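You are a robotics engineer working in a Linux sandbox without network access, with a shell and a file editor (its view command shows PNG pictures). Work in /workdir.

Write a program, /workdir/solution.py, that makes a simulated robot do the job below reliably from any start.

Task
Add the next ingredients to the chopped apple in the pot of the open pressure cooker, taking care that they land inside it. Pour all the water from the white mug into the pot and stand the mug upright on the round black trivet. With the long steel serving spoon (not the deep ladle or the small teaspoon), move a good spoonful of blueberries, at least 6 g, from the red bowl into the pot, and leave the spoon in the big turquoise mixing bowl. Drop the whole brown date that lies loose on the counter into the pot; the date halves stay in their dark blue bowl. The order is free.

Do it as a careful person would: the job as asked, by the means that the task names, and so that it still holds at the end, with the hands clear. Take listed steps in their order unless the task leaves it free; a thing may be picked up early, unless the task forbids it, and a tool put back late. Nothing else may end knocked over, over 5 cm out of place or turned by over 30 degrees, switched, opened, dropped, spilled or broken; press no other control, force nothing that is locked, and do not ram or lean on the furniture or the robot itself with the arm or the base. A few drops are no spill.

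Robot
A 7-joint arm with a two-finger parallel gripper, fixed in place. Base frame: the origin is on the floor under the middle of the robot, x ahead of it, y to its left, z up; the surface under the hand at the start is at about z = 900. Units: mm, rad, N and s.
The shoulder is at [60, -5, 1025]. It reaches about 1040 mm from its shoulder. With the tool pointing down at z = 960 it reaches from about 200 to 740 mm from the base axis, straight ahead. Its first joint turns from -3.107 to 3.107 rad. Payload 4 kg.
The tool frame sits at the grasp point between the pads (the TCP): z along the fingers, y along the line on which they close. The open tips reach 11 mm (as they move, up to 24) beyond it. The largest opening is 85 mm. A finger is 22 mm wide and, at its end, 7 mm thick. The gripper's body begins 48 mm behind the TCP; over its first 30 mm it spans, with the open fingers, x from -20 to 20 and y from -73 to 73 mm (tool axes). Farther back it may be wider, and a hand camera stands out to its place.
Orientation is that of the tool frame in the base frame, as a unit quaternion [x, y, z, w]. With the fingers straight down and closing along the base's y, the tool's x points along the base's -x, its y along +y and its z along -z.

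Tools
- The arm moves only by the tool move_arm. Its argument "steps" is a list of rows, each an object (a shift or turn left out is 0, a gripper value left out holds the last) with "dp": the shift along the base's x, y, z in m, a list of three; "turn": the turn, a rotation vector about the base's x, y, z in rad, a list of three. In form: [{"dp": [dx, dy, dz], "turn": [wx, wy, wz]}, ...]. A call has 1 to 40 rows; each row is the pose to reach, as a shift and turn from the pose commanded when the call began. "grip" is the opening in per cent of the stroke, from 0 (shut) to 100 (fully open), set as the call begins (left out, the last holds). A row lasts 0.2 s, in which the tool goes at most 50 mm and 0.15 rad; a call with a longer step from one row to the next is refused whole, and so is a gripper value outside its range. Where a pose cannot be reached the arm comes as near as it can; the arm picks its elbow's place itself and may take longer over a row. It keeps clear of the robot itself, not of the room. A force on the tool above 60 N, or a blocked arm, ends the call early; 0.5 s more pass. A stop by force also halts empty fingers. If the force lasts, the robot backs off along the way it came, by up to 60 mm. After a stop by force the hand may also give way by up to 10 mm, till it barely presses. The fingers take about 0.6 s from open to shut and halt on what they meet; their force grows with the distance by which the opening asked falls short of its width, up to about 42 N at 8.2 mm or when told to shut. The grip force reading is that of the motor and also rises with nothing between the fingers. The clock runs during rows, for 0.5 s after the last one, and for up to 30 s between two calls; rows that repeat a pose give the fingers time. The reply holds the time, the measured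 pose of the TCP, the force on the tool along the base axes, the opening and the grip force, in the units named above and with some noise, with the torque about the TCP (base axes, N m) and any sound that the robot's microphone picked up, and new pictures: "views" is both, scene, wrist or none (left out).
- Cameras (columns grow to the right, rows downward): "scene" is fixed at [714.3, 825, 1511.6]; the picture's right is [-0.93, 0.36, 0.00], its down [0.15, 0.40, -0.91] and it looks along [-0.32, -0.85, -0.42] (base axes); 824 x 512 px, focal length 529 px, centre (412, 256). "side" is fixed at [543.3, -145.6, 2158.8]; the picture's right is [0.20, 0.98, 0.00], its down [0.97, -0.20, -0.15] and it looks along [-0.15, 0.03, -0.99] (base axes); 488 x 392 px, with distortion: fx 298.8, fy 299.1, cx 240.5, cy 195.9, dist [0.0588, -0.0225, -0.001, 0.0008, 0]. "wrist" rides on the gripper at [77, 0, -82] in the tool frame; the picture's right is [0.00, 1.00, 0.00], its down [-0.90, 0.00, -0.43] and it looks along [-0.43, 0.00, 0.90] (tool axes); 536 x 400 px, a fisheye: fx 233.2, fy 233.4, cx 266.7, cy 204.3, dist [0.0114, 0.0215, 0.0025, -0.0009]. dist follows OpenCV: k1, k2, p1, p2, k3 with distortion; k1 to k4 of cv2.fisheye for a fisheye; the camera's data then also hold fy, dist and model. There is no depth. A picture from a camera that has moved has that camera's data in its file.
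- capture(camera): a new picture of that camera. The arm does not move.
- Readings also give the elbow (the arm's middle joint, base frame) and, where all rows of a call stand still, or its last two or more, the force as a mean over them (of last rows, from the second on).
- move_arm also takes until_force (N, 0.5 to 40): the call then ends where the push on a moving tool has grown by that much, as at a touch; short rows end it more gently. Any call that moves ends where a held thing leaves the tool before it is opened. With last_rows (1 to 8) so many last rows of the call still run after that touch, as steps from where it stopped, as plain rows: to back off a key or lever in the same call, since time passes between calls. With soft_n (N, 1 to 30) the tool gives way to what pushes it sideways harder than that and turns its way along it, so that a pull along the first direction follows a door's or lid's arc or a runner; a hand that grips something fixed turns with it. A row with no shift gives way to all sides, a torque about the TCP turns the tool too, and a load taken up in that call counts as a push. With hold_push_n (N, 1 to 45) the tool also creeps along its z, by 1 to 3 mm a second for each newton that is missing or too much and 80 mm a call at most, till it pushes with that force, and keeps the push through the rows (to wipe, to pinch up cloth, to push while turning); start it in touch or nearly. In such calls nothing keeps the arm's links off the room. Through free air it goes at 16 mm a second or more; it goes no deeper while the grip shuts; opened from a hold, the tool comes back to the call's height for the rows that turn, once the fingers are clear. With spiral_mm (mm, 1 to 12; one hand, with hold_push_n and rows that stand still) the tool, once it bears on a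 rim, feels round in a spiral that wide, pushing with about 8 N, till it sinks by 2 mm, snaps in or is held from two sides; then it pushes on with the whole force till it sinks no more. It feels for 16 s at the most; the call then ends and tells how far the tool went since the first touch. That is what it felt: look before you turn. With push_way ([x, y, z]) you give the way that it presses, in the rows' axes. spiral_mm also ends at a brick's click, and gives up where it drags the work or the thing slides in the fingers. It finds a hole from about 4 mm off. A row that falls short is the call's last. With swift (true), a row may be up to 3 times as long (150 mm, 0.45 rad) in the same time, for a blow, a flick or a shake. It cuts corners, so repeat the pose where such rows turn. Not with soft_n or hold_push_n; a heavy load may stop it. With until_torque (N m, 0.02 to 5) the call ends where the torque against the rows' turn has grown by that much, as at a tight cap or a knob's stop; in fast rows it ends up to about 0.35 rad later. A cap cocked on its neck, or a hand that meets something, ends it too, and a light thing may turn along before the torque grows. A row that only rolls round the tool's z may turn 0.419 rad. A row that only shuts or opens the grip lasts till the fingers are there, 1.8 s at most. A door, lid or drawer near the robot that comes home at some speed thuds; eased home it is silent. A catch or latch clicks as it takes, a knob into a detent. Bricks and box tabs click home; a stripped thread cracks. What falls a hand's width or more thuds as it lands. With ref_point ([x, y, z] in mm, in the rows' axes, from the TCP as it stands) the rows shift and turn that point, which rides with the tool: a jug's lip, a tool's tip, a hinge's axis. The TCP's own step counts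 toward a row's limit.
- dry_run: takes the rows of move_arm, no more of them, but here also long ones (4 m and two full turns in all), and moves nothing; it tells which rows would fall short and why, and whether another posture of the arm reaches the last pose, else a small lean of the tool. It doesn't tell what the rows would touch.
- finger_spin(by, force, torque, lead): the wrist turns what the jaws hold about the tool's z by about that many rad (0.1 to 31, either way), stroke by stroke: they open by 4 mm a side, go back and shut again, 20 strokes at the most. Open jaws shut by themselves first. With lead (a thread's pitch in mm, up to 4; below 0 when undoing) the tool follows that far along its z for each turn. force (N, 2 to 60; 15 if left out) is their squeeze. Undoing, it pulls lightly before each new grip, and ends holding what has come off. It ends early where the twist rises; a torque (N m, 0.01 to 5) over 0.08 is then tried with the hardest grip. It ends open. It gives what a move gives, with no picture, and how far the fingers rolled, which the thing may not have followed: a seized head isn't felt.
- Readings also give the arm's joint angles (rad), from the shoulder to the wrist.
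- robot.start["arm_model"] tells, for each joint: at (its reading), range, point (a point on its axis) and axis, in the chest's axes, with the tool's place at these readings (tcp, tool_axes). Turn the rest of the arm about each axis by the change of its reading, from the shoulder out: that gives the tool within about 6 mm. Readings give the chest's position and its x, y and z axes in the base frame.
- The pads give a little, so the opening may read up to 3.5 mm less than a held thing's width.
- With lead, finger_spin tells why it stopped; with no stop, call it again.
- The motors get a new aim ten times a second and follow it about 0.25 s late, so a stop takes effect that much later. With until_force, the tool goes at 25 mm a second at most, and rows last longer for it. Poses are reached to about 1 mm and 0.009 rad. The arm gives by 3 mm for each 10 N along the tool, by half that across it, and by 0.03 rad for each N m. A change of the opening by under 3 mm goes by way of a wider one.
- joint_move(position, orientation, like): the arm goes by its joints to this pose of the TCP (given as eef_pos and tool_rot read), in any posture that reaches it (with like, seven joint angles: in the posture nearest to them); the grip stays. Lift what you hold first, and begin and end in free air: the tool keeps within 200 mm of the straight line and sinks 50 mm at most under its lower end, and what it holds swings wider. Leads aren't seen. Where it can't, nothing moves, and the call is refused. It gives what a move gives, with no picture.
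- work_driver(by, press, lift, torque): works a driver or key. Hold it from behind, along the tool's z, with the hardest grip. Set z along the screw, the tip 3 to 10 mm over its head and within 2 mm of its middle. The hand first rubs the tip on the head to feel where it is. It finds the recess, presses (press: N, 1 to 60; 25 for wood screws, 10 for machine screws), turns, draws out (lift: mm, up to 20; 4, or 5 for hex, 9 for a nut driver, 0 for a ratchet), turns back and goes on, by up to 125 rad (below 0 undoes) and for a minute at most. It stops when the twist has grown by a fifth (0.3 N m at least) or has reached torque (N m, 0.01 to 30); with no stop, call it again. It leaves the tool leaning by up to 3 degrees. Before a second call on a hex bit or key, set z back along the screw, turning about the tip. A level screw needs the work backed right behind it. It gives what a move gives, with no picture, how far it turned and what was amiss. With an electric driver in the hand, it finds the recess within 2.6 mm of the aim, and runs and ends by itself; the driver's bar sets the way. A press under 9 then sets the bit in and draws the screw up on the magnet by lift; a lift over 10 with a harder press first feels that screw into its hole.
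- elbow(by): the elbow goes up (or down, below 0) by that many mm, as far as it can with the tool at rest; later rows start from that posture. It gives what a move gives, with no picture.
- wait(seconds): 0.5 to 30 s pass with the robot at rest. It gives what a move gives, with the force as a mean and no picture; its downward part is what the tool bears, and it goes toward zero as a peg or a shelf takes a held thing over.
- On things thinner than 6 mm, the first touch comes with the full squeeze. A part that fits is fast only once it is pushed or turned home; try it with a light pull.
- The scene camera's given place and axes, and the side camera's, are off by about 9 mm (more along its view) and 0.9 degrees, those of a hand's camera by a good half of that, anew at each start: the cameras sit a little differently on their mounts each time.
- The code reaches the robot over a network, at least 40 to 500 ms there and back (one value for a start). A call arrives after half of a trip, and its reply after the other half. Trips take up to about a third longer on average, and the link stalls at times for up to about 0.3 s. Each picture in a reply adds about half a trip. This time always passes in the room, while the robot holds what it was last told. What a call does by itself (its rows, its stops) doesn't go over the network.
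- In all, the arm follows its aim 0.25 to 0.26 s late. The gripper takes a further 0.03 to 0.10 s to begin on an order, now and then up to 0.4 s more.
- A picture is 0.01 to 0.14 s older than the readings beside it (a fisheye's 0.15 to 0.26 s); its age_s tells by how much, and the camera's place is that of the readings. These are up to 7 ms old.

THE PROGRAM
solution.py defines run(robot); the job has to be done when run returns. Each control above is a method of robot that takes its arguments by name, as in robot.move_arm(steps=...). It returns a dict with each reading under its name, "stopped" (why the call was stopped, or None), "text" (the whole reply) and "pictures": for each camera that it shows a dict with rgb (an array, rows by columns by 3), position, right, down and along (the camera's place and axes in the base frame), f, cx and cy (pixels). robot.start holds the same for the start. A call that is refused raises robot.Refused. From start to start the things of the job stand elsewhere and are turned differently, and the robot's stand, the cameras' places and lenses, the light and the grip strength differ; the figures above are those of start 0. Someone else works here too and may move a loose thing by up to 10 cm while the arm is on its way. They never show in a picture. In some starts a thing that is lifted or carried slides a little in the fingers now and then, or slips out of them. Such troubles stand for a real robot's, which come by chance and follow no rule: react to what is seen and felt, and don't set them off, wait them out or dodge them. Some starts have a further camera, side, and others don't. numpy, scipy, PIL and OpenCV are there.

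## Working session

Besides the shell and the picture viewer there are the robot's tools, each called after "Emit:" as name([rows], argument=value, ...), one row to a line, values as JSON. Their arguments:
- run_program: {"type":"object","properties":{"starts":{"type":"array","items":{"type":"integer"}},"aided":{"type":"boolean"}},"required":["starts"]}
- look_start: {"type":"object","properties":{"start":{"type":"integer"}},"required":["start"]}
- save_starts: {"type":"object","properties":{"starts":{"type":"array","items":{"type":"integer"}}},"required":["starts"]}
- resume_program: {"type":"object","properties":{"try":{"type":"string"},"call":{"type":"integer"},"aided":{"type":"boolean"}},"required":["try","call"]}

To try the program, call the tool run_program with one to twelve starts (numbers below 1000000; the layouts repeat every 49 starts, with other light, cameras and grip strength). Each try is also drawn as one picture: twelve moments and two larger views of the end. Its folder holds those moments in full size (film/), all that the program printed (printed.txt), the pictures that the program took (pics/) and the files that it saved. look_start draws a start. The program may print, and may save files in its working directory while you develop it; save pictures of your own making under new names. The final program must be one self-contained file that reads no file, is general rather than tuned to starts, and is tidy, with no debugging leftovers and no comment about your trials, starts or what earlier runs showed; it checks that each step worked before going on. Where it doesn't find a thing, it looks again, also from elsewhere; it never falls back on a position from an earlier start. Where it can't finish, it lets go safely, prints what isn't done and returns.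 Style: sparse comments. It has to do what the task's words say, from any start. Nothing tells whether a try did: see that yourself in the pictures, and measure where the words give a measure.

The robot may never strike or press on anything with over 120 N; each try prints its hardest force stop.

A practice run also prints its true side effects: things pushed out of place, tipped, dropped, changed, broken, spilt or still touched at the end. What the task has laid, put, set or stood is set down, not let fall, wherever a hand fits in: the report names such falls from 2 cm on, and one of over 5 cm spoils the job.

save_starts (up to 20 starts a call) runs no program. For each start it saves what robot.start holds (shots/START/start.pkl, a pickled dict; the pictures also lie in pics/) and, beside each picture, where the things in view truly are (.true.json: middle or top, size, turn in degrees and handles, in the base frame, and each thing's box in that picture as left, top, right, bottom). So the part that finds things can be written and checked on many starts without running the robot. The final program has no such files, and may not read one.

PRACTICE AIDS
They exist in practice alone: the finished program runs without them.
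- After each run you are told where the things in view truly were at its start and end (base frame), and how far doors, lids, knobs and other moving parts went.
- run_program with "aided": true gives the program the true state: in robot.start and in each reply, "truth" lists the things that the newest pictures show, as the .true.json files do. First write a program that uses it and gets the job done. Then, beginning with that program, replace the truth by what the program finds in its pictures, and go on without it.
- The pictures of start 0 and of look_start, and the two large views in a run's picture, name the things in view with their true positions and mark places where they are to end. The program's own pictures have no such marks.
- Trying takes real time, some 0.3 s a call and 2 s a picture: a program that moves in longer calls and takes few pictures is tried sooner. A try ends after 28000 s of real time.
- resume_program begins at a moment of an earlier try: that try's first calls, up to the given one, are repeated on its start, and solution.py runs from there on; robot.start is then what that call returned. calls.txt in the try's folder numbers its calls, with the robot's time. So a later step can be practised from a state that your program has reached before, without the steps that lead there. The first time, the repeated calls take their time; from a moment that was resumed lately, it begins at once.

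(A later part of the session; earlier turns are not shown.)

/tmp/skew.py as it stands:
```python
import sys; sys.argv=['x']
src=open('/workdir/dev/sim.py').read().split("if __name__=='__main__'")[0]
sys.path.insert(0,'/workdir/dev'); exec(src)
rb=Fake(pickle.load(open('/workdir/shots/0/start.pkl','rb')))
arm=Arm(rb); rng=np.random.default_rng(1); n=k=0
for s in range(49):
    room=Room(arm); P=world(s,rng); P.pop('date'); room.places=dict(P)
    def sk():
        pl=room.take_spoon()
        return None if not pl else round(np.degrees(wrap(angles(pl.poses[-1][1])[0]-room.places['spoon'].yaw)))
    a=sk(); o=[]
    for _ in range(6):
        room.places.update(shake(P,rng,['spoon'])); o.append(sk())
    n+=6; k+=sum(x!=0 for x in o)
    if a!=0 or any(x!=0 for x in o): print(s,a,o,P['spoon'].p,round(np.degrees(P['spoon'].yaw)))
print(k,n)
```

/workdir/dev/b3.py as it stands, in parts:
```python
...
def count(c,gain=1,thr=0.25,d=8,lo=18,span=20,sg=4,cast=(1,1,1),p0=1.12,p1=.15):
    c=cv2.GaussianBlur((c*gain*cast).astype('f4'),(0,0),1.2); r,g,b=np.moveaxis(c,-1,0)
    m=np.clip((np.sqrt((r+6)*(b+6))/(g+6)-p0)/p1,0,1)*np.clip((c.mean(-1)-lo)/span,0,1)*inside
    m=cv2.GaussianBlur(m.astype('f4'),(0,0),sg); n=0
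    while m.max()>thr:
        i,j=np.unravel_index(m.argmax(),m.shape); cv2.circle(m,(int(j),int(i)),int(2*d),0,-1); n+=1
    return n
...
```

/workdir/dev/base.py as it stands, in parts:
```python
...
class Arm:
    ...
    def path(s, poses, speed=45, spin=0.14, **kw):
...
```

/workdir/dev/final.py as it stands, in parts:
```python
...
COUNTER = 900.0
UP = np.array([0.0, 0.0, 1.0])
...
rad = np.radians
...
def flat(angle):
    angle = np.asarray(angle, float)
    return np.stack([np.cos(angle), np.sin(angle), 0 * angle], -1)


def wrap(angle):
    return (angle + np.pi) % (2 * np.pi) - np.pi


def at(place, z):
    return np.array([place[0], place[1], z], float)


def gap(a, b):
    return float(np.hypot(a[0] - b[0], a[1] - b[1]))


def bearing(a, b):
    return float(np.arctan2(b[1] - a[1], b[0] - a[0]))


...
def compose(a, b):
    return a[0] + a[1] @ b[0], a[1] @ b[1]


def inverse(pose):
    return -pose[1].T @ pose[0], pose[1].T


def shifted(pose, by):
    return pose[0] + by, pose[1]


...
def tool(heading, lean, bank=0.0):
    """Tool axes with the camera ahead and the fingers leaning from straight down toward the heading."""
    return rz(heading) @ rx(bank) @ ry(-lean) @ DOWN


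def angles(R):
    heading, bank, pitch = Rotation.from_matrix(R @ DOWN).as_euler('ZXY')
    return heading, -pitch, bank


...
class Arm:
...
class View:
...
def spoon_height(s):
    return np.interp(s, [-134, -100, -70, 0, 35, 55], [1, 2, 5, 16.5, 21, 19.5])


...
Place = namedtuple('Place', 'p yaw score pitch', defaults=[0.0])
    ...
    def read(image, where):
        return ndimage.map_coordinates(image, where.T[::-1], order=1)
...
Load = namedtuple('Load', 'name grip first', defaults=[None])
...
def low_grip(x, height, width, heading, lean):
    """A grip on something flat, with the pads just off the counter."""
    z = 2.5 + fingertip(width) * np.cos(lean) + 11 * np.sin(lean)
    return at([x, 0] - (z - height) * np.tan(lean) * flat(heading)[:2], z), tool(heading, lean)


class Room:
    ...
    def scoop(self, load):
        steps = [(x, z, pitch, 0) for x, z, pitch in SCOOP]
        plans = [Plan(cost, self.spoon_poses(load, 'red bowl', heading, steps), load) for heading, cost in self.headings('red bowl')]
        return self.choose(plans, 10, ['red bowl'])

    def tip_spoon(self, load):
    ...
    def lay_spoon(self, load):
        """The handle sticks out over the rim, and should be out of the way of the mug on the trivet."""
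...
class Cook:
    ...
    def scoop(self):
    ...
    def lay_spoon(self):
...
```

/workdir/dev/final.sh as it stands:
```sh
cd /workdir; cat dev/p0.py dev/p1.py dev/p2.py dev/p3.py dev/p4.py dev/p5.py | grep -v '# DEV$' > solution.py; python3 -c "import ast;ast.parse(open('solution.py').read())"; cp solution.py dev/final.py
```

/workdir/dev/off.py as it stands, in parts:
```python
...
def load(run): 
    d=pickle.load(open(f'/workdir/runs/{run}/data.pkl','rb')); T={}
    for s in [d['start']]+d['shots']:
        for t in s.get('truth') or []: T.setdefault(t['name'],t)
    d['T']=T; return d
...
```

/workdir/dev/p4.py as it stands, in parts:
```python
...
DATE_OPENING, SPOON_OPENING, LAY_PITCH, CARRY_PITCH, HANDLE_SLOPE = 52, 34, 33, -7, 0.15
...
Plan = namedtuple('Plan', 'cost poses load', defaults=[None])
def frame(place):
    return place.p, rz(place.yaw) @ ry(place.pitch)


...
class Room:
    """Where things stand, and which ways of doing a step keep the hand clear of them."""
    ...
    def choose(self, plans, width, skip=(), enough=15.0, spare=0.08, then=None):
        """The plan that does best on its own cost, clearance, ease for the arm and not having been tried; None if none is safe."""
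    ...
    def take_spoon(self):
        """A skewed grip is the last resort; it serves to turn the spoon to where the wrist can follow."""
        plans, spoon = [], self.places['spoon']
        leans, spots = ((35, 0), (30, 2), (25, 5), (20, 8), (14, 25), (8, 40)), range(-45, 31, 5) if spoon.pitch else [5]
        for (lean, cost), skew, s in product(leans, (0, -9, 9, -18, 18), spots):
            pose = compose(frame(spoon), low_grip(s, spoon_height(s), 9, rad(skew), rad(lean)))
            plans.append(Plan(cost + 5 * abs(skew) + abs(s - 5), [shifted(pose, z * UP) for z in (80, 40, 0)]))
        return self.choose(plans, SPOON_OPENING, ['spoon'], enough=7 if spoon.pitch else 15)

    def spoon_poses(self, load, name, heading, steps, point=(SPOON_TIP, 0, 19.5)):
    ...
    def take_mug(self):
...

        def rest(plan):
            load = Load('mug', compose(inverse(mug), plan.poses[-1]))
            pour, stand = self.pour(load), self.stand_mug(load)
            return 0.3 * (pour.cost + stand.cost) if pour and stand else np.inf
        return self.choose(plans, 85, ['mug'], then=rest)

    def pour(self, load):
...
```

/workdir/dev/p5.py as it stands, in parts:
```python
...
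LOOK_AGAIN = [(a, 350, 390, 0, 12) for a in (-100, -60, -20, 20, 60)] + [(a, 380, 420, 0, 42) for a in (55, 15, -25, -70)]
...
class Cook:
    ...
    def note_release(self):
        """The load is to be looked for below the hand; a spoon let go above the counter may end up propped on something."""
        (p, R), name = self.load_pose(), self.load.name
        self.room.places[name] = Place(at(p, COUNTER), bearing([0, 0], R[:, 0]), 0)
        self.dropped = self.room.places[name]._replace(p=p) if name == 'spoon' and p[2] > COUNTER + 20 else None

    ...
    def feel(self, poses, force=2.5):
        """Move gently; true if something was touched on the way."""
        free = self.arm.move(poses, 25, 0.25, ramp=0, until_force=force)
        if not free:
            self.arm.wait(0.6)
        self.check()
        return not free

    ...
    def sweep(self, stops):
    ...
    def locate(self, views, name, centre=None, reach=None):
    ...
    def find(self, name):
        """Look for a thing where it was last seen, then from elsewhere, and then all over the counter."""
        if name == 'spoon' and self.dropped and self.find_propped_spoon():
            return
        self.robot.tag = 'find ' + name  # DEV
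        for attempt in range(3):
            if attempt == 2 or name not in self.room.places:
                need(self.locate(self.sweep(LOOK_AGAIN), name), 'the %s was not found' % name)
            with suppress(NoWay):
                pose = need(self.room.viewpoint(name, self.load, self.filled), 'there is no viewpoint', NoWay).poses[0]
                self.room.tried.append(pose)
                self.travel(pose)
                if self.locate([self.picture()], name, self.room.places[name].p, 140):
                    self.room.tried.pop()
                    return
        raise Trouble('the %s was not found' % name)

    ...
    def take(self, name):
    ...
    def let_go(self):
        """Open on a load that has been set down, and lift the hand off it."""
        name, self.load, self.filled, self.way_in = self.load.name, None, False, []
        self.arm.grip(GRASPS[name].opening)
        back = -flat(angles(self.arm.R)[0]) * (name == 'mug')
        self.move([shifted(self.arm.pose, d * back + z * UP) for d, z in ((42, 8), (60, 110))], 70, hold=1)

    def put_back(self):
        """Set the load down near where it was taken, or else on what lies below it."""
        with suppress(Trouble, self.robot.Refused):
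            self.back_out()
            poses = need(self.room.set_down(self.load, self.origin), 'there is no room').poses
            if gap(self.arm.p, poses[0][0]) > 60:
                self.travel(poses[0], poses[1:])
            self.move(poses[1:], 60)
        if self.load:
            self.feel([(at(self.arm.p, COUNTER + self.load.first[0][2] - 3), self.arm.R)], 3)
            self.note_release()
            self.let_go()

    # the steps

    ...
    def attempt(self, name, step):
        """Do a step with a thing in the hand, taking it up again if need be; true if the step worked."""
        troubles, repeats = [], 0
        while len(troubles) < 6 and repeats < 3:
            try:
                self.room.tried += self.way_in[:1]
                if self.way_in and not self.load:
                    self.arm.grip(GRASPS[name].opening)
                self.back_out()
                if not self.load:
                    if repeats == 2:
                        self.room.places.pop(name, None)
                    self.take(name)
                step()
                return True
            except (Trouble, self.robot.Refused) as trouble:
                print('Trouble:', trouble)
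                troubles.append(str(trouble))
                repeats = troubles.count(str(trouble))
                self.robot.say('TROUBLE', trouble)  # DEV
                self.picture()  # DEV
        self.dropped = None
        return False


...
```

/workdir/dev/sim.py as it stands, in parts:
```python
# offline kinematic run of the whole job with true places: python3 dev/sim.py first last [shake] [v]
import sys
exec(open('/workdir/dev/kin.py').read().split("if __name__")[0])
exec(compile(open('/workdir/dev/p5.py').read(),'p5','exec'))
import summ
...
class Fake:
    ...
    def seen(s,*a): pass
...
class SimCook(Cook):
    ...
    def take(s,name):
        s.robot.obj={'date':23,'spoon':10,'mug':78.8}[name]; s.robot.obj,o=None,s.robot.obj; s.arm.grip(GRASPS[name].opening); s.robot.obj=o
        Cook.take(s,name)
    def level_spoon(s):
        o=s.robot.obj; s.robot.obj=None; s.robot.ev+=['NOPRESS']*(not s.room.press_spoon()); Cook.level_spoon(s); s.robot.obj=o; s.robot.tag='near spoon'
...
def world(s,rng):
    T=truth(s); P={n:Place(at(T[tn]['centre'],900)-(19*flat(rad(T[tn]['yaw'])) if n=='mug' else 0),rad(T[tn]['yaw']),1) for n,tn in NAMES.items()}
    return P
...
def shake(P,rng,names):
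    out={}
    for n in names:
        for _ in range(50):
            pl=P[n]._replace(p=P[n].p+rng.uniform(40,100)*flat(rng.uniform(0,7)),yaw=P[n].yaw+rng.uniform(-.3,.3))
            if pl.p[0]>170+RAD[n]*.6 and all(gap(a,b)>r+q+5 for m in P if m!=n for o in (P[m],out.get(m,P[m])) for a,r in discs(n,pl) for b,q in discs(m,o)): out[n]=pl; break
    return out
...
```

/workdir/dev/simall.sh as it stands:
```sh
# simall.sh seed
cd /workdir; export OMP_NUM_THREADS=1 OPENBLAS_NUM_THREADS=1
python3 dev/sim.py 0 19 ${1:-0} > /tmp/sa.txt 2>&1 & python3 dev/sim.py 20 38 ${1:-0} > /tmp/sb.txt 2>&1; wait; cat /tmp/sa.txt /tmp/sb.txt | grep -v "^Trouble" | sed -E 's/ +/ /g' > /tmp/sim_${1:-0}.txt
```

View /workdir/v/b.png

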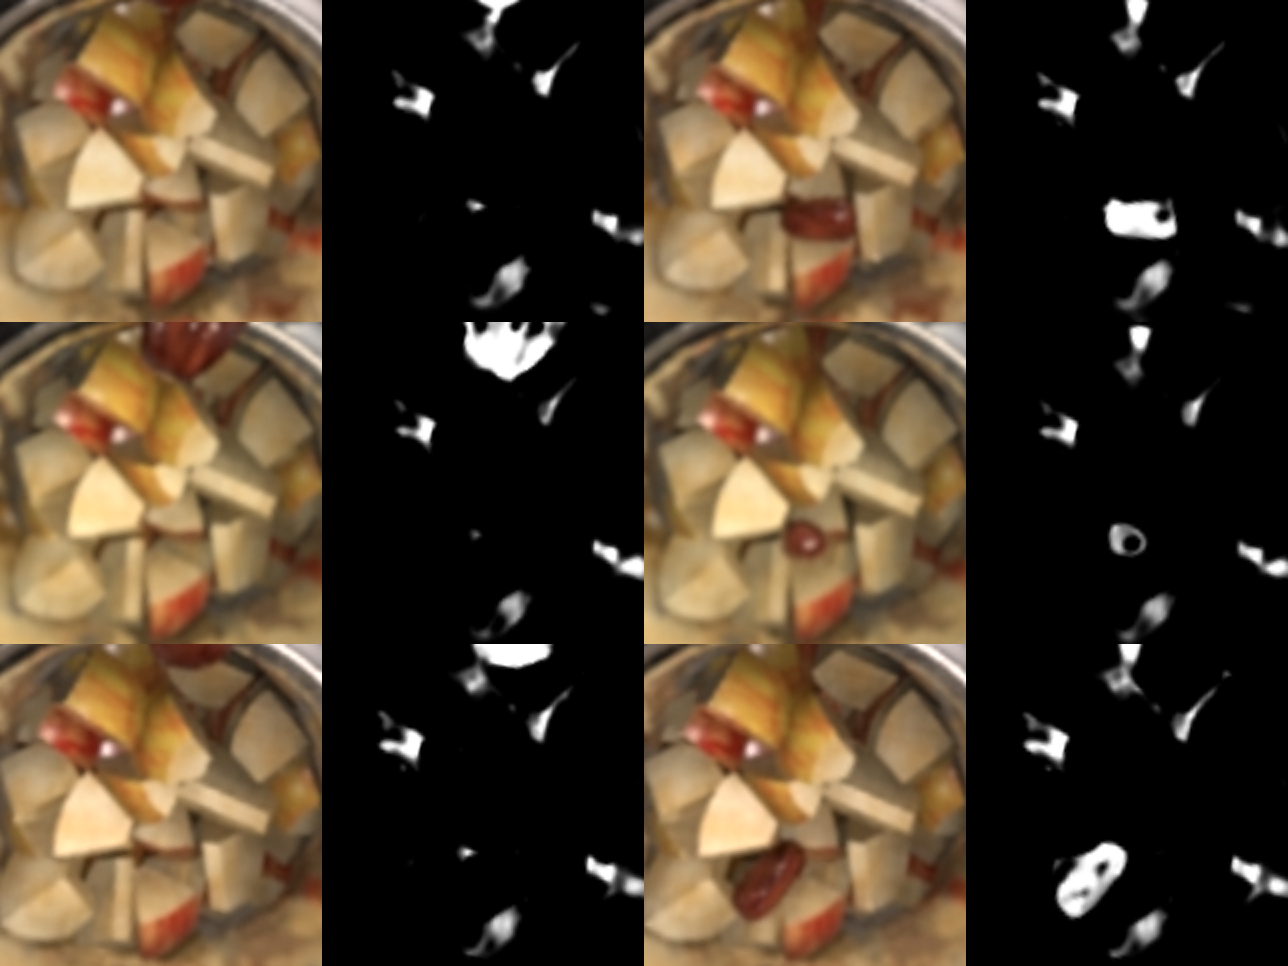

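```bash
cd /workdir && python3 - <<'E'
def sub(f,a,b):
    s=open(f).read(); assert s.count(a)==1,(f,a,s.count(a)); open(f,'w').write(s.replace(a,b))
sub('dev/p5.py',"""        if self.load:
            self.feel([(at(self.arm.p, COUNTER + self.load.first[0][2] - 3), self.arm.R)], 3)
            self.note_release()
            self.let_go()
""","""        if self.load:
            with suppress(Trouble):
                self.feel([(at(self.arm.p, COUNTER + self.load.first[0][2] - 3), self.arm.R)], 3)
                self.note_release()
                self.let_go()
""")
sub('dev/p5.py',"""                        self.room.places.pop(name, None)
""","""                        self.locate(self.sweep(LOOK_AGAIN), name)
""")
sub('dev/p4.py','''it serves to turn the spoon to where the wrist can follow."""
        plans, spoon = [], self.places['spoon']
''','''it serves to turn the spoon, best with its bowl away from the counter's edge."""
        plans, spoon = [], self.places['spoon']
        inward = wrap(bearing(spoon.p, self.places['pot'].p) - spoon.yaw)
''')
sub('dev/p4.py',"""            plans.append(Plan(cost + 5 * abs(skew) + abs(s - 5), [shifted(pose, z * UP) for z in (80, 40, 0)]))
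""","""            cost += 5 * abs(skew) + 20 * (skew * inward < 0) + abs(s - 5)
            plans.append(Plan(cost, [shifted(pose, z * UP) for z in (80, 40, 0)]))
""")
sub('dev/sim.py',"""        Cook.take(s,name)
""","""        try: Cook.take(s,name)
        except Trouble as t:
            if 'turned first' in str(t):
                d=wrap(angles(s.arm.R)[0]-s.true[name].yaw); s.true[name]=s.true[name]._replace(yaw=s.true[name].yaw+d-np.sign(d)*0.08); s.robot.ev.append('nudge%+.0f'%np.degrees(d))
            raise
""")
E
sed -i 's/sim.py 0 19/sim.py 0 24/; s/sim.py 20 38/sim.py 25 48/' dev/simall.sh
cat >> /tmp/skew.py <<'E'
print('--- none cases')
rng=np.random.default_rng(1)
for s in range(49):
    room=Room(arm); P=world(s,rng); P.pop('date'); room.places=dict(P)
    for _ in range(6):
        room.places=dict(P); room.places.update(shake(P,rng,['spoon']))
        if not room.take_spoon():
            sp=room.places['spoon']; who=[]
            for n in P:
                if n not in('spoon','pot'):
                    keep=room.places.pop(n); who+=[n]*bool(room.take_spoon()); room.places[n]=keep
            print(s,sp.p.round(),round(np.degrees(sp.yaw)),'edge',P['pot'].p[0]-592,'free without',who)
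E
python3 /tmp/skew.py | tail -22; time sh dev/simall.sh 0; awk '{print $2,$3}' /tmp/sim_0.txt | sort | uniq -c; grep -E "TROUBLE|SHORT|NOLIKE|nudge|Trace|Error" /tmp/sim_0.txt | cut -c1-260
```

```text
10 0 [None, None, 0, 0, 0, 0] [ 405. -393.  900.] -168
12 0 [0, None, 0, 0, 0, 0] [ 244. -255.  900.] 75
13 0 [0, 0, 0, 0, None, 0] [ 267. -394.  900.] -86
18 0 [0, 0, 0, -9, -9, 0] [ 243. -263.  900.] 110
23 0 [0, 0, None, 0, 0, -9] [ 226. -190.  900.] -81
25 0 [0, 0, 0, -18, 0, 0] [ 252. -288.  900.] 94
27 -9 [0, -9, 0, 0, 0, -18] [ 300. -364.  900.] 113
31 0 [0, 0, 0, 9, 0, 0] [ 323. -190.  900.] 177
36 0 [0, -18, 0, -9, 0, 0] [ 303. -392.  900.] 100
37 0 [-18, 0, 0, 0, 0, 0] [ 241. -432.  900.] 99
42 -18 [-9, -9, 9, -9, -9, 0] [ 357. -416.  900.] 126
43 0 [None, 0, -9, 0, 0, 0] [ 299. -294.  900.] 98
44 0 [0, 0, 0, 0, 0, 9] [ 312. -359.  900.] -78
46 0 [0, 0, -9, 0, 0, 0] [ 326. -309.  900.] 76
25 294
--- none cases
10 [ 397. -482.  900.] -171 edge 240.0 free without ['mug']
10 [ 365. -471.  900.] -178 edge 240.0 free without ['mug']
12 [ 337. -255.  900.] 92 edge 190.0 free without ['mug']
13 [ 359. -376.  900.] -72 edge 190.0 free without ['mug']
23 [204. -93. 900.] -79 edge 190.0 free without []
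43 [ 379. -351.  900.] 104 edge 240.0 free without ['mug']
     49 20 berries
     49 204 g
     49 All done
27 All done t385 n158 elbow 1260 take mug link 63 take mug hand 22 level q2 -0.5 q3 0.8 q5 1.2 q6 0.4 q7 3.0 q1 1.5 w0 tilt 2 q4 0.59 r*4 nudge-9*1 TROUBLE the spoon had to be turned first (take spoon)*1
42 All done t373 n153 elbow 1213 pour link 99 hand 16 near pot q2 -0.4 q3 1.3 q5 1.3 q6 0.5 q7 3.0 q1 1.7 w0 tilt 0 q4 0.46 r*2 nudge-18*1 TROUBLE the spoon had to be turned first (take spoon)*1
real	3m7.211s
user	5m50.367s
sys	0m0.399s
```

```bash
cd /workdir && sh dev/simall.sh 1; grep -E "^ ?[0-9]+ " /tmp/sim_1.txt | awk '{print $2,$3}' | sort | uniq -c; grep -E "TROUBLE|SHORT|NOLIKE|nudge|Trace|Error" /tmp/sim_1.txt | cut -c1-330; sh dev/final.sh; diff dev/old/final_v1.py solution.py
```

```text
     48 All done
      1 Not done
 0 All done t435 n180 elbow 1262 tip link 29 take mug hand 23 near red bowl q2 -0.4 q3 1.1 q5 1.1 q6 0.4 q7 2.5 q1 1.6 w0 tilt 2 q4 0.70 r*3 TROUBLE the spoon was moved (near spoon)*1
 1 All done t519 n210 elbow 1248 pour link 99 hand 17 near pot q2 -0.4 q3 1.3 q5 1.0 q6 0.5 q7 3.0 q1 1.6 w0 tilt 3 q4 0.52 r*6 TROUBLE the spoon was moved (near spoon)*1
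 2 All done t442 n184 elbow 1218 pour link 99 hand 16 near pot q2 -0.4 q3 1.3 q5 1.2 q6 0.3 q7 2.4 q1 1.4 w0 tilt 0 q4 0.53 r*2 TROUBLE the spoon was moved (near spoon)*1
 3 All done t512 n215 elbow 1229 pour link 97 pour hand 16 near pot q2 -0.5 q3 0.8 q5 1.3 q6 0.6 q7 2.5 q1 1.7 w0 tilt 1 q4 0.71 r*6 TROUBLE there is no room at the spoon (find spoon)*1 TROUBLE there is no room at the spoon (near spoon)*2
 4 All done t475 n193 elbow 1189 pour link 99 hand 24 near pot q2 -0.4 q3 0.9 q5 1.1 q6 0.6 q7 2.8 q1 1.6 w0 tilt 2 q4 0.44 r*6 TROUBLE the spoon was moved (near spoon)*1
 5 All done t476 n193 elbow 1224 pour link 99 hand 16 near pot q2 -0.6 q3 1.3 q5 1.2 q6 0.6 q7 3.0 q1 1.6 w0 tilt 1 q4 0.61 r*4 TROUBLE the spoon was moved (near spoon)*1
 7 All done t437 n180 elbow 1252 pour link 99 hand 17 near pot q2 -0.4 q3 1.0 q5 1.0 q6 0.7 q7 2.5 q1 1.6 w0 tilt 4 q4 0.84 r*5 TROUBLE the spoon was moved (near spoon)*1
 8 All done t427 n175 elbow 1273 pour link 99 hand 29 near pot q2 -0.4 q3 0.9 q5 1.2 q6 0.7 q7 2.5 q1 1.8 w0 tilt 4 q4 0.55 r*3 TROUBLE the spoon was moved (near spoon)*1
 9 All done t554 n232 elbow 1261 pour link 99 hand 17 near pot q2 -0.5 q3 0.9 q5 1.1 q6 0.4 q7 2.6 q1 1.7 w0 tilt 4 q4 0.84 r*12 TROUBLE there is no room at the date (find date)*3 TROUBLE the spoon was moved (near spoon)*1
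10 All done t449 n187 elbow 1211 pour link 88 pour hand 20 near red bowl q2 -0.4 q3 1.1 q5 1.2 q6 0.5 q7 2.5 q1 1.7 w0 tilt 2 q4 0.56 r*2 TROUBLE the spoon was moved (near spoon)*1
11 All done t446 n183 elbow 1252 pour link 67 take mug hand 16 near pot q2 -0.4 q3 1.3 q5 1.1 q6 0.4 q7 2.5 q1 1.6 w0 tilt 2 q4 0.84 r*4 TROUBLE the spoon was moved (near spoon)*1
12 All done t499 n202 elbow 1262 pour link 99 hand 16 near pot q2 -0.6 q3 0.9 q5 1.2 q6 0.7 q7 2.7 q1 1.9 w0 tilt 4 q4 0.57 r*6 TROUBLE the spoon was moved (near spoon)*1
13 All done t422 n174 elbow 1215 pour link 99 hand 17 near pot q2 -0.4 q3 0.9 q5 1.2 q6 0.6 q7 2.5 q1 1.7 w0 tilt 1 q4 0.62 r*3 TROUBLE the spoon was moved (near spoon)*1
14 All done t445 n183 elbow 1240 pour link 77 take mug hand 17 near pot q2 -0.4 q3 0.9 q5 1.4 q6 0.5 q7 2.6 q1 1.6 w0 tilt 3 q4 0.41 r*2 TROUBLE the spoon was moved (near spoon)*1
15 All done t453 n188 elbow 1245 take mug link 99 hand 17 near pot q2 -0.4 q3 1.2 q5 1.2 q6 0.4 q7 2.5 q1 1.7 w0 tilt 4 q4 0.55 r*4 TROUBLE the spoon was moved (near spoon)*1
16 All done t488 n200 elbow 1252 take mug link 99 hand 16 near pot q2 -0.7 q3 1.6 q5 1.2 q6 0.6 q7 2.8 q1 1.7 w0 tilt 2 q4 0.54 r*6 TROUBLE the spoon was moved (near spoon)*1
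17 All done t552 n234 elbow 1250 pour link 99 hand 16 near pot q2 -0.4 q3 1.2 q5 1.0 q6 0.6 q7 2.5 q1 1.7 w0 tilt 4 q4 0.72 r*6 TROUBLE there is no room at the spoon (find spoon)*1 TROUBLE there is no room at the spoon (near spoon)*2
18 All done t531 n218 elbow 1257 pour link 99 hand 17 near pot q2 -0.4 q3 1.2 q5 1.2 q6 0.6 q7 3.0 q1 1.7 w0 tilt 1 q4 0.91 r*4 TROUBLE the spoon was moved (near spoon)*1 nudge+9*1 TROUBLE the spoon had to be turned first (take spoon)*1
19 All done t471 n196 elbow 1218 pour link 99 hand 16 level q2 -0.4 q3 1.3 q5 1.2 q6 0.5 q7 2.7 q1 1.6 w0 tilt 0 q4 0.55 r*3 TROUBLE the spoon was moved (near spoon)*1
20 All done t455 n183 elbow 1250 pour link 77 take mug hand 15 find trivet q2 -0.4 q3 1.2 q5 1.1 q6 0.6 q7 2.9 q1 1.6 w0 tilt 1 q4 0.87 r*2 TROUBLE the spoon was moved (near spoon)*1
21 All done t478 n194 elbow 1234 pour link 99 hand 17 near pot q2 -0.4 q3 1.0 q5 1.2 q6 0.6 q7 3.0 q1 1.6 w0 tilt 3 q4 0.52 r*2 TROUBLE the spoon was moved (near spoon)*1
22 All done t426 n177 elbow 1228 pour link 99 hand 17 near pot q2 -0.4 q3 0.8 q5 1.2 q6 -0.0 q7 2.5 q1 1.6 w0 tilt 1 q4 0.63 r*3 TROUBLE the spoon was moved (near spoon)*1
23 All done t462 n187 elbow 1252 pour link 99 hand 16 find trivet q2 -0.7 q3 1.0 q5 1.4 q6 0.5 q7 2.8 q1 1.9 w0 tilt 3 q4 0.31 r*9 TROUBLE the spoon was moved (near spoon)*1
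24 All done t474 n195 elbow 1250 pour link 99 hand 17 near pot q2 -0.4 q3 1.2 q5 1.0 q6 0.4 q7 2.5 q1 1.6 w0 tilt 4 q4 0.60 r*3 TROUBLE the spoon was moved (near spoon)*1
25 All done t456 n186 elbow 1237 pour link 55 near mug hand 16 near pot q2 -0.4 q3 0.8 q5 1.2 q6 0.7 q7 3.0 q1 1.7 w0 tilt 1 q4 0.62 r*3 TROUBLE the spoon was moved (near spoon)*1
26 All done t436 n180 elbow 1252 pour link 99 hand 16 find trivet q2 -0.4 q3 1.0 q5 1.0 q6 0.5 q7 2.5 q1 1.6 w0 tilt 3 q4 0.65 r*2 TROUBLE the spoon was moved (near spoon)*1
27 All done t652 n274 elbow 1229 pour link 68 near mug hand 9 near date q2 -0.5 q3 0.8 q5 1.1 q6 0.7 q7 3.0 q1 1.8 w0 tilt 0 q4 0.56 r*7 TROUBLE the spoon was moved (near spoon)*1 nudge-9*2 TROUBLE the spoon had to be turned first (take spoon)*2
28 All done t425 n176 elbow 1228 pour link 99 hand 17 near pot q2 -0.4 q3 1.1 q5 1.1 q6 -0.1 q7 2.5 q1 1.6 w0 tilt 2 q4 0.71 r*3 TROUBLE the spoon was moved (near spoon)*1
29 All done t464 n193 elbow 1248 pour link 99 hand 16 near pot q2 -0.4 q3 1.3 q5 1.1 q6 0.4 q7 2.5 q1 1.6 w0 tilt 4 q4 0.66 r*4 TROUBLE the spoon was moved (near spoon)*1
30 All done t468 n195 elbow 1223 pour link 43 take mug hand 21 near mug q2 -0.4 q3 0.9 q5 1.1 q6 0.5 q7 2.5 q1 1.6 w0 tilt 3 q4 0.55 r*3 TROUBLE the spoon was moved (near spoon)*1
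31 All done t456 n186 elbow 1257 pour link 74 take spoon hand 17 near pot q2 -0.4 q3 1.2 q5 1.2 q6 0.6 q7 2.8 q1 1.7 w0 tilt 1 q4 0.90 r*2 TROUBLE the spoon was moved (near spoon)*1
32 All done t464 n189 elbow 1257 pour link 91 take spoon hand 16 near pot q2 -0.4 q3 1.2 q5 1.2 q6 0.6 q7 2.6 q1 1.7 w0 tilt 1 q4 0.91 r*3 TROUBLE the spoon was moved (near spoon)*1
33 All done t427 n179 elbow 1229 pour link 99 hand 16 near pot q2 -0.6 q3 0.9 q5 1.2 q6 0.6 q7 2.5 q1 1.7 w0 tilt 0 q4 0.71 r*4 TROUBLE the spoon was moved (near spoon)*1
34 All done t480 n193 elbow 1250 pour link 99 hand 17 near pot q2 -0.6 q3 1.2 q5 1.3 q6 0.6 q7 2.8 q1 1.6 w0 tilt 1 q4 0.61 r*8 TROUBLE the spoon was moved (near spoon)*1
35 All done t431 n179 elbow 1228 pour link 99 pour hand 16 near pot q2 -0.4 q3 0.9 q5 1.2 q6 0.5 q7 2.6 q1 1.6 w0 tilt 3 q4 0.71 r*2 TROUBLE the spoon was moved (near spoon)*1
36 All done t447 n184 elbow 1214 pour link 68 take mug hand 16 near pot q2 -0.4 q3 0.8 q5 1.2 q6 0.5 q7 2.8 q1 1.4 w0 tilt 3 q4 0.65 r*2 TROUBLE the spoon was moved (near spoon)*1
37 All done t617 n264 elbow 1235 pour link 99 hand 17 near pot q2 -0.5 q3 0.9 q5 1.2 q6 0.6 q7 3.0 q1 1.7 w0 tilt 2 q4 0.53 r*6 TROUBLE there is no room at the spoon (find spoon)*1 TROUBLE there is no room at the spoon (near spoon)*2 nudge-9*1 TROUBLE the spoon had to be turned first (take spoon)*1
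38 All done t486 n200 elbow 1250 pour link 99 hand 16 near pot q2 -0.5 q3 1.2 q5 1.1 q6 0.5 q7 2.8 q1 1.6 w0 tilt 2 q4 0.87 r*7 TROUBLE the spoon was moved (near spoon)*1
39 All done t439 n183 elbow 1273 pour link 99 hand 20 level q2 -0.4 q3 1.1 q5 1.2 q6 0.5 q7 2.5 q1 1.7 w0 tilt 4 q4 0.88 r*2 TROUBLE the spoon was moved (near spoon)*1
40 All done t447 n187 elbow 1213 pour link 99 hand 17 near pot q2 -0.4 q3 1.3 q5 1.1 q6 0.4 q7 2.4 q1 1.6 w0 tilt 5 q4 0.46 r*2 TROUBLE the spoon was moved (near spoon)*1
41 All done t462 n192 elbow 1195 pour link 87 pour hand 29 level q2 -0.4 q3 1.4 q5 2.4 q6 -0.5 q7 2.7 q1 1.9 w0 tilt 31 q4 0.48 r*3 TROUBLE the spoon was moved (near spoon)*1
42 Not done t542 n226 elbow 1214 pour link 97 scoop hand 17 near pot q2 -0.4 q3 1.3 q5 1.2 q6 0.5 q7 2.9 q1 1.8 w0 tilt 1 q4 0.39 r*4 TROUBLE the spoon was moved (near spoon)*1 TROUBLE there is no room at the pot (count)*6
43 All done t510 n207 elbow 1199 pour link 82 pour hand 16 near pot q2 -0.4 q3 1.0 q5 1.3 q6 0.5 q7 3.0 q1 1.5 w0 tilt 4 q4 0.46 r*6 TROUBLE the spoon was moved (near spoon)*1
44 All done t448 n183 elbow 1216 pour link 92 pour hand 16 near pot q2 -0.7 q3 0.9 q5 1.3 q6 0.4 q7 2.9 q1 1.7 w0 tilt 4 q4 0.62 r*6 TROUBLE the spoon was moved (near spoon)*1
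45 All done t415 n171 elbow 1250 pour link 99 hand 14 find trivet q2 -0.4 q3 1.2 q5 1.3 q6 0.5 q7 2.5 q1 1.7 w0 tilt 1 q4 0.87 r*2 TROUBLE the spoon was moved (near spoon)*1
46 All done t474 n192 elbow 1223 pour link 99 hand 11 find trivet q2 -0.4 q3 1.3 q5 1.2 q6 0.6 q7 2.8 q1 1.5 w0 tilt 1 q4 0.61 r*2 TROUBLE the spoon was moved (near spoon)*1
47 All done t445 n182 elbow 1252 pour link 99 hand 10 near red bowl q2 -0.4 q3 0.9 q5 1.1 q6 0.6 q7 2.5 q1 1.8 w0 tilt 4 q4 0.84 r*6 TROUBLE the spoon was moved (near spoon)*1
48 All done t433 n180 elbow 1205 near mug link 86 take mug hand 29 near pot q2 -0.4 q3 1.0 q5 1.1 q6 0.4 q7 2.8 q1 1.7 w0 tilt 3 q4 0.43 r*3 TROUBLE the spoon was moved (near spoon)*1
686a687,690
> 
>     def polish(start):
>         x, score = climb(lambda x, blur: scores((start + x)[None], blur)[0], [2.0] * 5, (2.5, 1.5))
>         return start + x, score
689,691c693,696
<     start = coarse[scores(coarse, 2.5).argmax()]
<     x, score = climb(lambda x, blur: scores((start + x)[None], blur)[0], [2.0] * 5, (2.5, 1.5))
<     x += start
---
>     rough = scores(coarse, 2.5)
>     starts = coarse[rough.argmax()], coarse[(rough - (coarse[:, 4] != 0)).argmax()], np.zeros(5)
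>     # Highlights in the spoon's bowl resemble a rolled rim, so a roll has to fit clearly better.
>     x, score = max(map(polish, starts), key=lambda fit: fit[1] - 0.05 * (abs(fit[0][4]) > 4))
773c778,779
<         plan = self.choose(plans, width, enough=45, spare=0)
---
>         here = self.arm.posture(*start)
>         plan = self.choose(plans, width, enough=45, spare=min(here.margin - 0.01, 0) if here else 0)
803c809
<         """Level, at or near the place where the thing was taken."""
---
>         """Level, at or near the place where the thing was taken, and no nearer to the counter's edge."""
805a812
>             shift += SPOON_TIP * abs(np.sin(rad(yaw))) * (load.name == 'spoon')
807c814
<             plans.append(Plan((shift + abs(aside) + abs(yaw)) / 10, [shifted(pose, z * UP) for z in (80, 10)], load))
---
>             plans.append(Plan((shift + abs(aside) + abs(yaw)) / 5, [shifted(pose, z * UP) for z in (80, 10)], load))
826c833
<         """A skewed grip is the last resort: it turns the spoon, which then rolls on its bowl."""
---
>         """A skewed grip is the last resort; it serves to turn the spoon, best with its bowl away from the counter's edge."""
827a835
>         inward = wrap(bearing(spoon.p, self.places['pot'].p) - spoon.yaw)
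831c839,840
<             plans.append(Plan(cost + 5 * abs(skew) + abs(s - 5), [shifted(pose, z * UP) for z in (80, 40, 0)]))
---
>             cost += 5 * abs(skew) + 20 * (skew * inward < 0) + abs(s - 5)
>             plans.append(Plan(cost, [shifted(pose, z * UP) for z in (80, 40, 0)]))
927c936
< LOOK_AGAIN = [(a, 340, 400, 0, 5) for a in (-100, -60, -20, 20, 60)] + [(a, 380, 420, 0, 42) for a in (55, 15, -25, -70)]
---
> LOOK_AGAIN = [(a, 350, 390, 0, 12) for a in (-100, -60, -20, 20, 60)] + [(a, 380, 420, 0, 42) for a in (55, 15, -25, -70)]
1134a1144,1147
>         if name == 'spoon' and not found.pitch and abs(wrap(angles(self.arm.R)[0] - self.room.places[name].yaw)) > 0.1:
>             for width in (22, 18, 14.5, 11):
>                 self.arm.grip(width)
>             raise Trouble('the spoon had to be turned first')
1181,1183c1194,1197
<             self.feel([(at(self.arm.p, COUNTER + self.load.first[0][2] - 3), self.arm.R)], 3)
<             self.note_release()
<             self.let_go()
---
>             with suppress(Trouble):
>                 self.feel([(at(self.arm.p, COUNTER + self.load.first[0][2] - 3), self.arm.R)], 3)
>                 self.note_release()
>                 self.let_go()
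1293c1307
<                         self.room.places.pop(name, None)
---
>                         self.locate(self.sweep(LOOK_AGAIN), name)
```

```bash
cd /workdir && cmp solution.py dev/final.py && OMP_NUM_THREADS=1 python3 dev/sim.py 42 42 1 v 2>&1 | grep -E "take spoon|scoop|count" | cut -c1-130 | head -12; cat > /tmp/lean.py <<'E'
import sys,time; sys.argv=['x']
src=open('/workdir/dev/sim.py').read().split("if __name__=='__main__'")[0]
sys.path.insert(0,'/workdir/dev'); exec(src)
rb=Fake(pickle.load(open('/workdir/shots/0/start.pkl','rb')))
arm=Arm(rb); rng=np.random.default_rng(1); seen=set()
for s in range(49):
    room=Room(arm); P=world(s,rng); P.pop('date'); P.pop('spoon'); room.places=dict(P)
    key=tuple(P['pot'].p)
    if key in seen: continue
    seen.add(key); out=[]; t=time.time()
    for lean in (35,30,25,20,14,8):
        g=low_grip(5,spoon_height(5),9,0,rad(lean)); L=Load('spoon',g,g)
        out.append('%d: '%lean+'/'.join('%.0f'%p.cost if p else '-' for p in (room.scoop(L),room.tip_spoon(L),room.lay_spoon(L))))
    print(s,key[:2],' '.join(out),'%.1fs'%(time.time()-t))
E
OMP_NUM_THREADS=1 python3 /tmp/lean.py
```

```text
42 Not done t542 n226 elbow 1214 pour        link  97 scoop       hand 17 near pot         q2 -0.4 q3 1.3 q5 1.2 q6  0.5 q7 2.9 q1
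move take spoon   p[ 416. -490.  968.] [140.   8.  -0.] q[-0.9  0.9 -0.   0.7  0.   1.7 -2.9]
move take spoon   p[ 416. -490.  928.] [140.   8.  -0.] q[-0.9  0.9 -0.   0.8  0.   1.6 -2.9]
move take spoon   p[ 416. -490.  928.] [140.   8.  -0.] q[-0.9  0.9 -0.   0.8  0.   1.6 -2.9]
move take spoon   p[ 416. -490.  968.] [140.   8.  -0.] q[-0.9  0.9 -0.   0.7  0.   1.7 -2.9]
move scoop        p[ 540.  195. 1018.] [-62. -22.   0.] q[ 0.1  0.6 -0.1  1.2 -0.3  1.5 -1.3]
move scoop        p[ 541.  193. 1050.] [-62. -50.   0.] q[-0.2  0.8 -0.3  1.1 -0.6  1.7 -1.1]
move scoop        p[ 540.  196. 1027.] [-62. -50.  -0.] q[-0.2  0.8 -0.3  1.1 -0.6  1.6 -1.1]
move scoop        p[ 542.  192. 1028.] [-62.  15.   0.] q[ 0.6  0.5  0.1  1.3  0.2  1.4 -1.6]
move count        p[ 378. -438. 1038.] [140.   8.  -0.] q[-0.6  0.8  0.8  0.9 -0.4  1.8 -2.6]
move count        p[ 416. -490. 1008.] [140.   8.   0.] q[-0.8  1.   0.7  0.6 -0.5  1.9 -2.7]
move count        p[ 416. -490.  938.] [140.   8.   0.] q[-0.7  1.   0.7  0.8 -0.5  1.7 -2.7]
0 (np.float64(782.0), np.float64(-150.0)) 35: 1/3/2 30: 2/3/2 25: 2/3/2 20: 2/5/2 14: 2/16/2 8: 2/19/2 1.4s
2 (np.float64(832.0), np.float64(-150.0)) 35: 2/3/2 30: 2/3/2 25: 2/9/2 20: 2/18/2 14: 2/19/2 8: 2/-/0 2.0s
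5 (np.float64(832.0), np.float64(-100.0)) 35: 2/3/2 30: 2/3/2 25: 2/7/2 20: 2/16/2 14: 2/18/0 8: 2/-/0 1.7s
6 (np.float64(482.0), np.float64(-695.0)) 35: 2/3/2 30: 2/7/2 25: 2/17/2 20: 2/18/2 14: 2/-/2 8: 2/-/0 2.1s
9 (np.float64(782.0), np.float64(-100.0)) 35: 2/3/2 30: 2/3/2 25: 2/3/2 20: 2/4/2 14: 2/12/2 8: 2/19/1 1.7s
10 (np.float64(832.0), np.float64(-200.0)) 35: 2/3/2 30: 2/5/2 25: 2/12/2 20: 2/18/2 14: 2/23/2 8: 2/-/1 1.8s
13 (np.float64(782.0), np.float64(-200.0)) 35: 2/3/3 30: 2/3/3 25: 2/3/3 20: 2/8/3 14: 2/18/3 8: 2/20/3 2.0s
```

```bash
cd /workdir && python3 - <<'E'
def sub(f,a,b):
    s=open(f).read(); assert s.count(a)==1,(f,a,s.count(a)); open(f,'w').write(s.replace(a,b))
sub('dev/p4.py',"""        return self.choose(plans, SPOON_OPENING, ['spoon'], enough=7 if spoon.pitch else 15)
""","""
        def rest(plan):
            grip = compose(inverse(frame(spoon)), plan.poses[-1])
            return 0 if abs(angles(grip[1])[0]) > 0.1 or self.tip_spoon(Load('spoon', grip)) else 200
        return self.choose(plans, SPOON_OPENING, ['spoon'], enough=7 if spoon.pitch else 15, then=rest)
""")
E
export OMP_NUM_THREADS=1 OPENBLAS_NUM_THREADS=1; python3 dev/sim.py 42 42 1 2>&1 | tail -1 | sed -E 's/ +/ /g' | cut -c1-400; sh dev/simall.sh 2; grep -E "^ ?[0-9]+ " /tmp/sim_2.txt | awk '{print $2,$3}' | sort | uniq -c; grep -E "Not done|SHORT|NOLIKE|nudge|Trace|Error|tilt [1-9][0-9]" /tmp/sim_2.txt | cut -c1-330; sh dev/final.sh
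```

```text
42 Not done t755 n346 elbow 1214 pour link 99 hand 16 level q2 -0.4 q3 1.3 q5 1.2 q6 0.5 q7 2.9 q1 1.8 w0 tilt 1 q4 0.40 r*8 TROUBLE the spoon was moved (near spoon)*1 nudge+9*4 TROUBLE the spoon had to be turned first (take spoon)*6 nudge-9*2
     48 All done
      1 Not done
 1 All done t562 n232 elbow 1250 pour link 99 hand 17 near pot q2 -0.4 q3 1.2 q5 1.2 q6 0.6 q7 3.0 q1 1.6 w0 tilt 3 q4 0.30 r*7 TROUBLE the spoon was moved (near spoon)*1 nudge-9*1 TROUBLE the spoon had to be turned first (take spoon)*1
25 All done t513 n209 elbow 1237 pour link 55 near mug hand 17 near pot q2 -0.4 q3 0.8 q5 1.2 q6 0.7 q7 3.0 q1 1.7 w0 tilt 0 q4 0.53 r*3 TROUBLE the spoon was moved (near spoon)*1 nudge-9*1 TROUBLE the spoon had to be turned first (take spoon)*1
27 All done t543 n226 elbow 1262 take mug link 62 take mug hand 14 near pot q2 -0.5 q3 0.8 q5 1.2 q6 0.4 q7 3.0 q1 1.7 w0 tilt 3 q4 0.59 r*5 TROUBLE the spoon was moved (near spoon)*1 nudge+9*1 TROUBLE the spoon had to be turned first (take spoon)*1
36 All done t526 n220 elbow 1213 pour link 70 near mug hand 17 near pot q2 -0.4 q3 1.3 q5 1.2 q6 0.5 q7 3.0 q1 1.7 w0 tilt 3 q4 0.42 r*3 TROUBLE the spoon was moved (near spoon)*1 nudge-9*1 TROUBLE the spoon had to be turned first (take spoon)*1
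41 Not done t469 n204 elbow 1190 pour link 99 hand 9 find red bowl q2 -0.4 q3 0.9 q5 1.1 q6 -0.3 q7 2.6 q1 1.6 w0 tilt 3 q4 0.44 r*3 TROUBLE the spoon was moved (near spoon)*1 TROUBLE there is no room at the red bowl (find red bowl)*3 TROUBLE there is no room at the red bowl (take spoon)*3
42 All done t541 n225 elbow 1213 pour link 99 hand 17 near pot q2 -0.4 q3 1.3 q5 1.2 q6 0.5 q7 3.0 q1 1.7 w0 tilt 1 q4 0.41 r*3 TROUBLE the spoon was moved (near spoon)*1 nudge-18*1 TROUBLE the spoon had to be turned first (take spoon)*1
```

```bash
cd /workdir && python3 - <<'E'
def sub(f,a,b):
    s=open(f).read(); assert s.count(a)==1,(f,a,s.count(a)); open(f,'w').write(s.replace(a,b))
sub('dev/p4.py',"""            grip = compose(inverse(frame(spoon)), plan.poses[-1])
            return 0 if abs(angles(grip[1])[0]) > 0.1 or self.tip_spoon(Load('spoon', grip)) else 200
""","""            p, R = compose(inverse(frame(spoon)), plan.poses[-1])
            return 0 if self.tip_spoon(Load('spoon', (p, tool(0, angles(R)[1])))) else 200
""")
E
cat > /tmp/rb.py <<'E'
import sys,time; sys.argv=['x']
src=open('/workdir/dev/sim.py').read().split("if __name__=='__main__'")[0]
sys.path.insert(0,'/workdir/dev'); exec(src)
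rb=Fake(pickle.load(open('/workdir/shots/0/start.pkl','rb')))
arm=Arm(rb)
rng=np.random.default_rng(241); P=world(41,rng); M=shake(P,rng,['date','spoon','mug','trivet','red bowl','mixing bowl'])
print({n:(v.p[:2].round(),round(np.degrees(v.yaw))) for n,v in M.items()})
room=Room(arm); room.places={**P,**M}; room.places['mixing bowl']=P['mixing bowl']; room.places.pop('date')
pl=room.take_spoon(); print('grip',np.degrees(angles(pl.poses[-1][1])).round())
room.places.pop('spoon')
for lean in (35,30,25,20,14,8):
    g=low_grip(5,spoon_height(5),9,0,rad(lean)); p=room.scoop(Load('spoon',g,g)); print(lean,p and round(p.cost))
R=sorted(round(gap(arm.shoulder,world(s,rng)['red bowl'].p)) for s in range(49)); print(R)
for r in range(600,760,20):
    room.places['red bowl']=Place(at(arm.shoulder+r*flat(0.55),900),0,1)
    print(r,[(lambda p:p and round(p.cost))(room.scoop(Load('spoon',g,g))) for g in [low_grip(5,spoon_height(5),9,0,rad(l)) for l in (35,30,25,20,14,8)]])
E
OMP_NUM_THREADS=1 python3 /tmp/rb.py
```

```text
{'date': (array([ 214., -187.]), -102), 'spoon': (array([ 361., -252.]), 87), 'mug': (array([ 456., -456.]), 135), 'trivet': (array([497., -81.]), -76), 'red bowl': (array([656., 272.]), -83), 'mixing bowl': (array([268., 128.]), -74)}
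grip [87. 35.  0.]
35 None
30 None
25 None
20 None
14 None
8 None
[443, 443, 443, 443, 461, 461, 461, 461, 461, 461, 461, 461, 461, 461, 461, 461, 461, 461, 461, 461, 461, 461, 484, 484, 484, 484, 484, 490, 490, 490, 490, 501, 507, 507, 507, 509, 518, 527, 528, 528, 542, 552, 560, 560, 568, 574, 578, 592, 596]
600 [2, 2, 2, 2, 3, 3]
620 [2, 2, 4, 5, 5, 3]
640 [11, 14, 16, None, None, 13]
660 [None, None, None, None, None, None]
680 [None, None, None, None, None, None]
700 [None, None, None, None, None, None]
720 [None, None, None, None, None, None]
740 [None, None, None, None, None, None]
```

```bash
cd /workdir; ls; ls dev; cat dev/final.sh; wc -l dev/p*.py solution.py
```

```text
dev
pics
runs
shots
solution.py
start0
v
acc.pkl
anom.py
b1.py
b2.py
b3.py
base.py
berries.pkl
c1.py
c10.py
c2.py
c3.py
c4.py
c5.py
c6.py
c7.py
c8.py
c9.py
d1.py
d2.py
dbg.py
el.py
extra.py
f1.py
f2.py
f3.py
f4.py
f5.py
final.py
final.sh
g.py
h1.py
h10.py
h11.py
h12.py
h2.py
h3.py
h4.py
h5.py
h6.py
h7.py
h8.py
h9.py
kin.py
lay.py
lg.sh
look.py
look2.py
m5.pkl
mk.sh
mkfall.py
mkrock.py
mont.py
mounts.pkl
off.py
old
p0.py
p1.py
p2.py
p3.py
p4.py
p5.py
q1.py
r1.py
r2.py
r3.py
rep.py
s1.py
s2.py
s3.py
s4.py
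s5.py
s6.py
sc.py
sc2.py
sh.py
sim.py
simall.sh
spoononly.py
summ.py
t1.py
t2.py
t3.py
t4.py
t5.py
t6.py
x23.py
zoom.py
cd /workdir; cat dev/p0.py dev/p1.py dev/p2.py dev/p3.py dev/p4.py dev/p5.py | grep -v '# DEV$' > solution.py; python3 -c "import ast;ast.parse(open('solution.py').read())"; cp solution.py dev/final.py
   122 dev/p0.py
   132 dev/p1.py
   143 dev/p2.py
   226 dev/p3.py
   293 dev/p4.py
   452 dev/p5.py
  1339 solution.py
  2707 total
```

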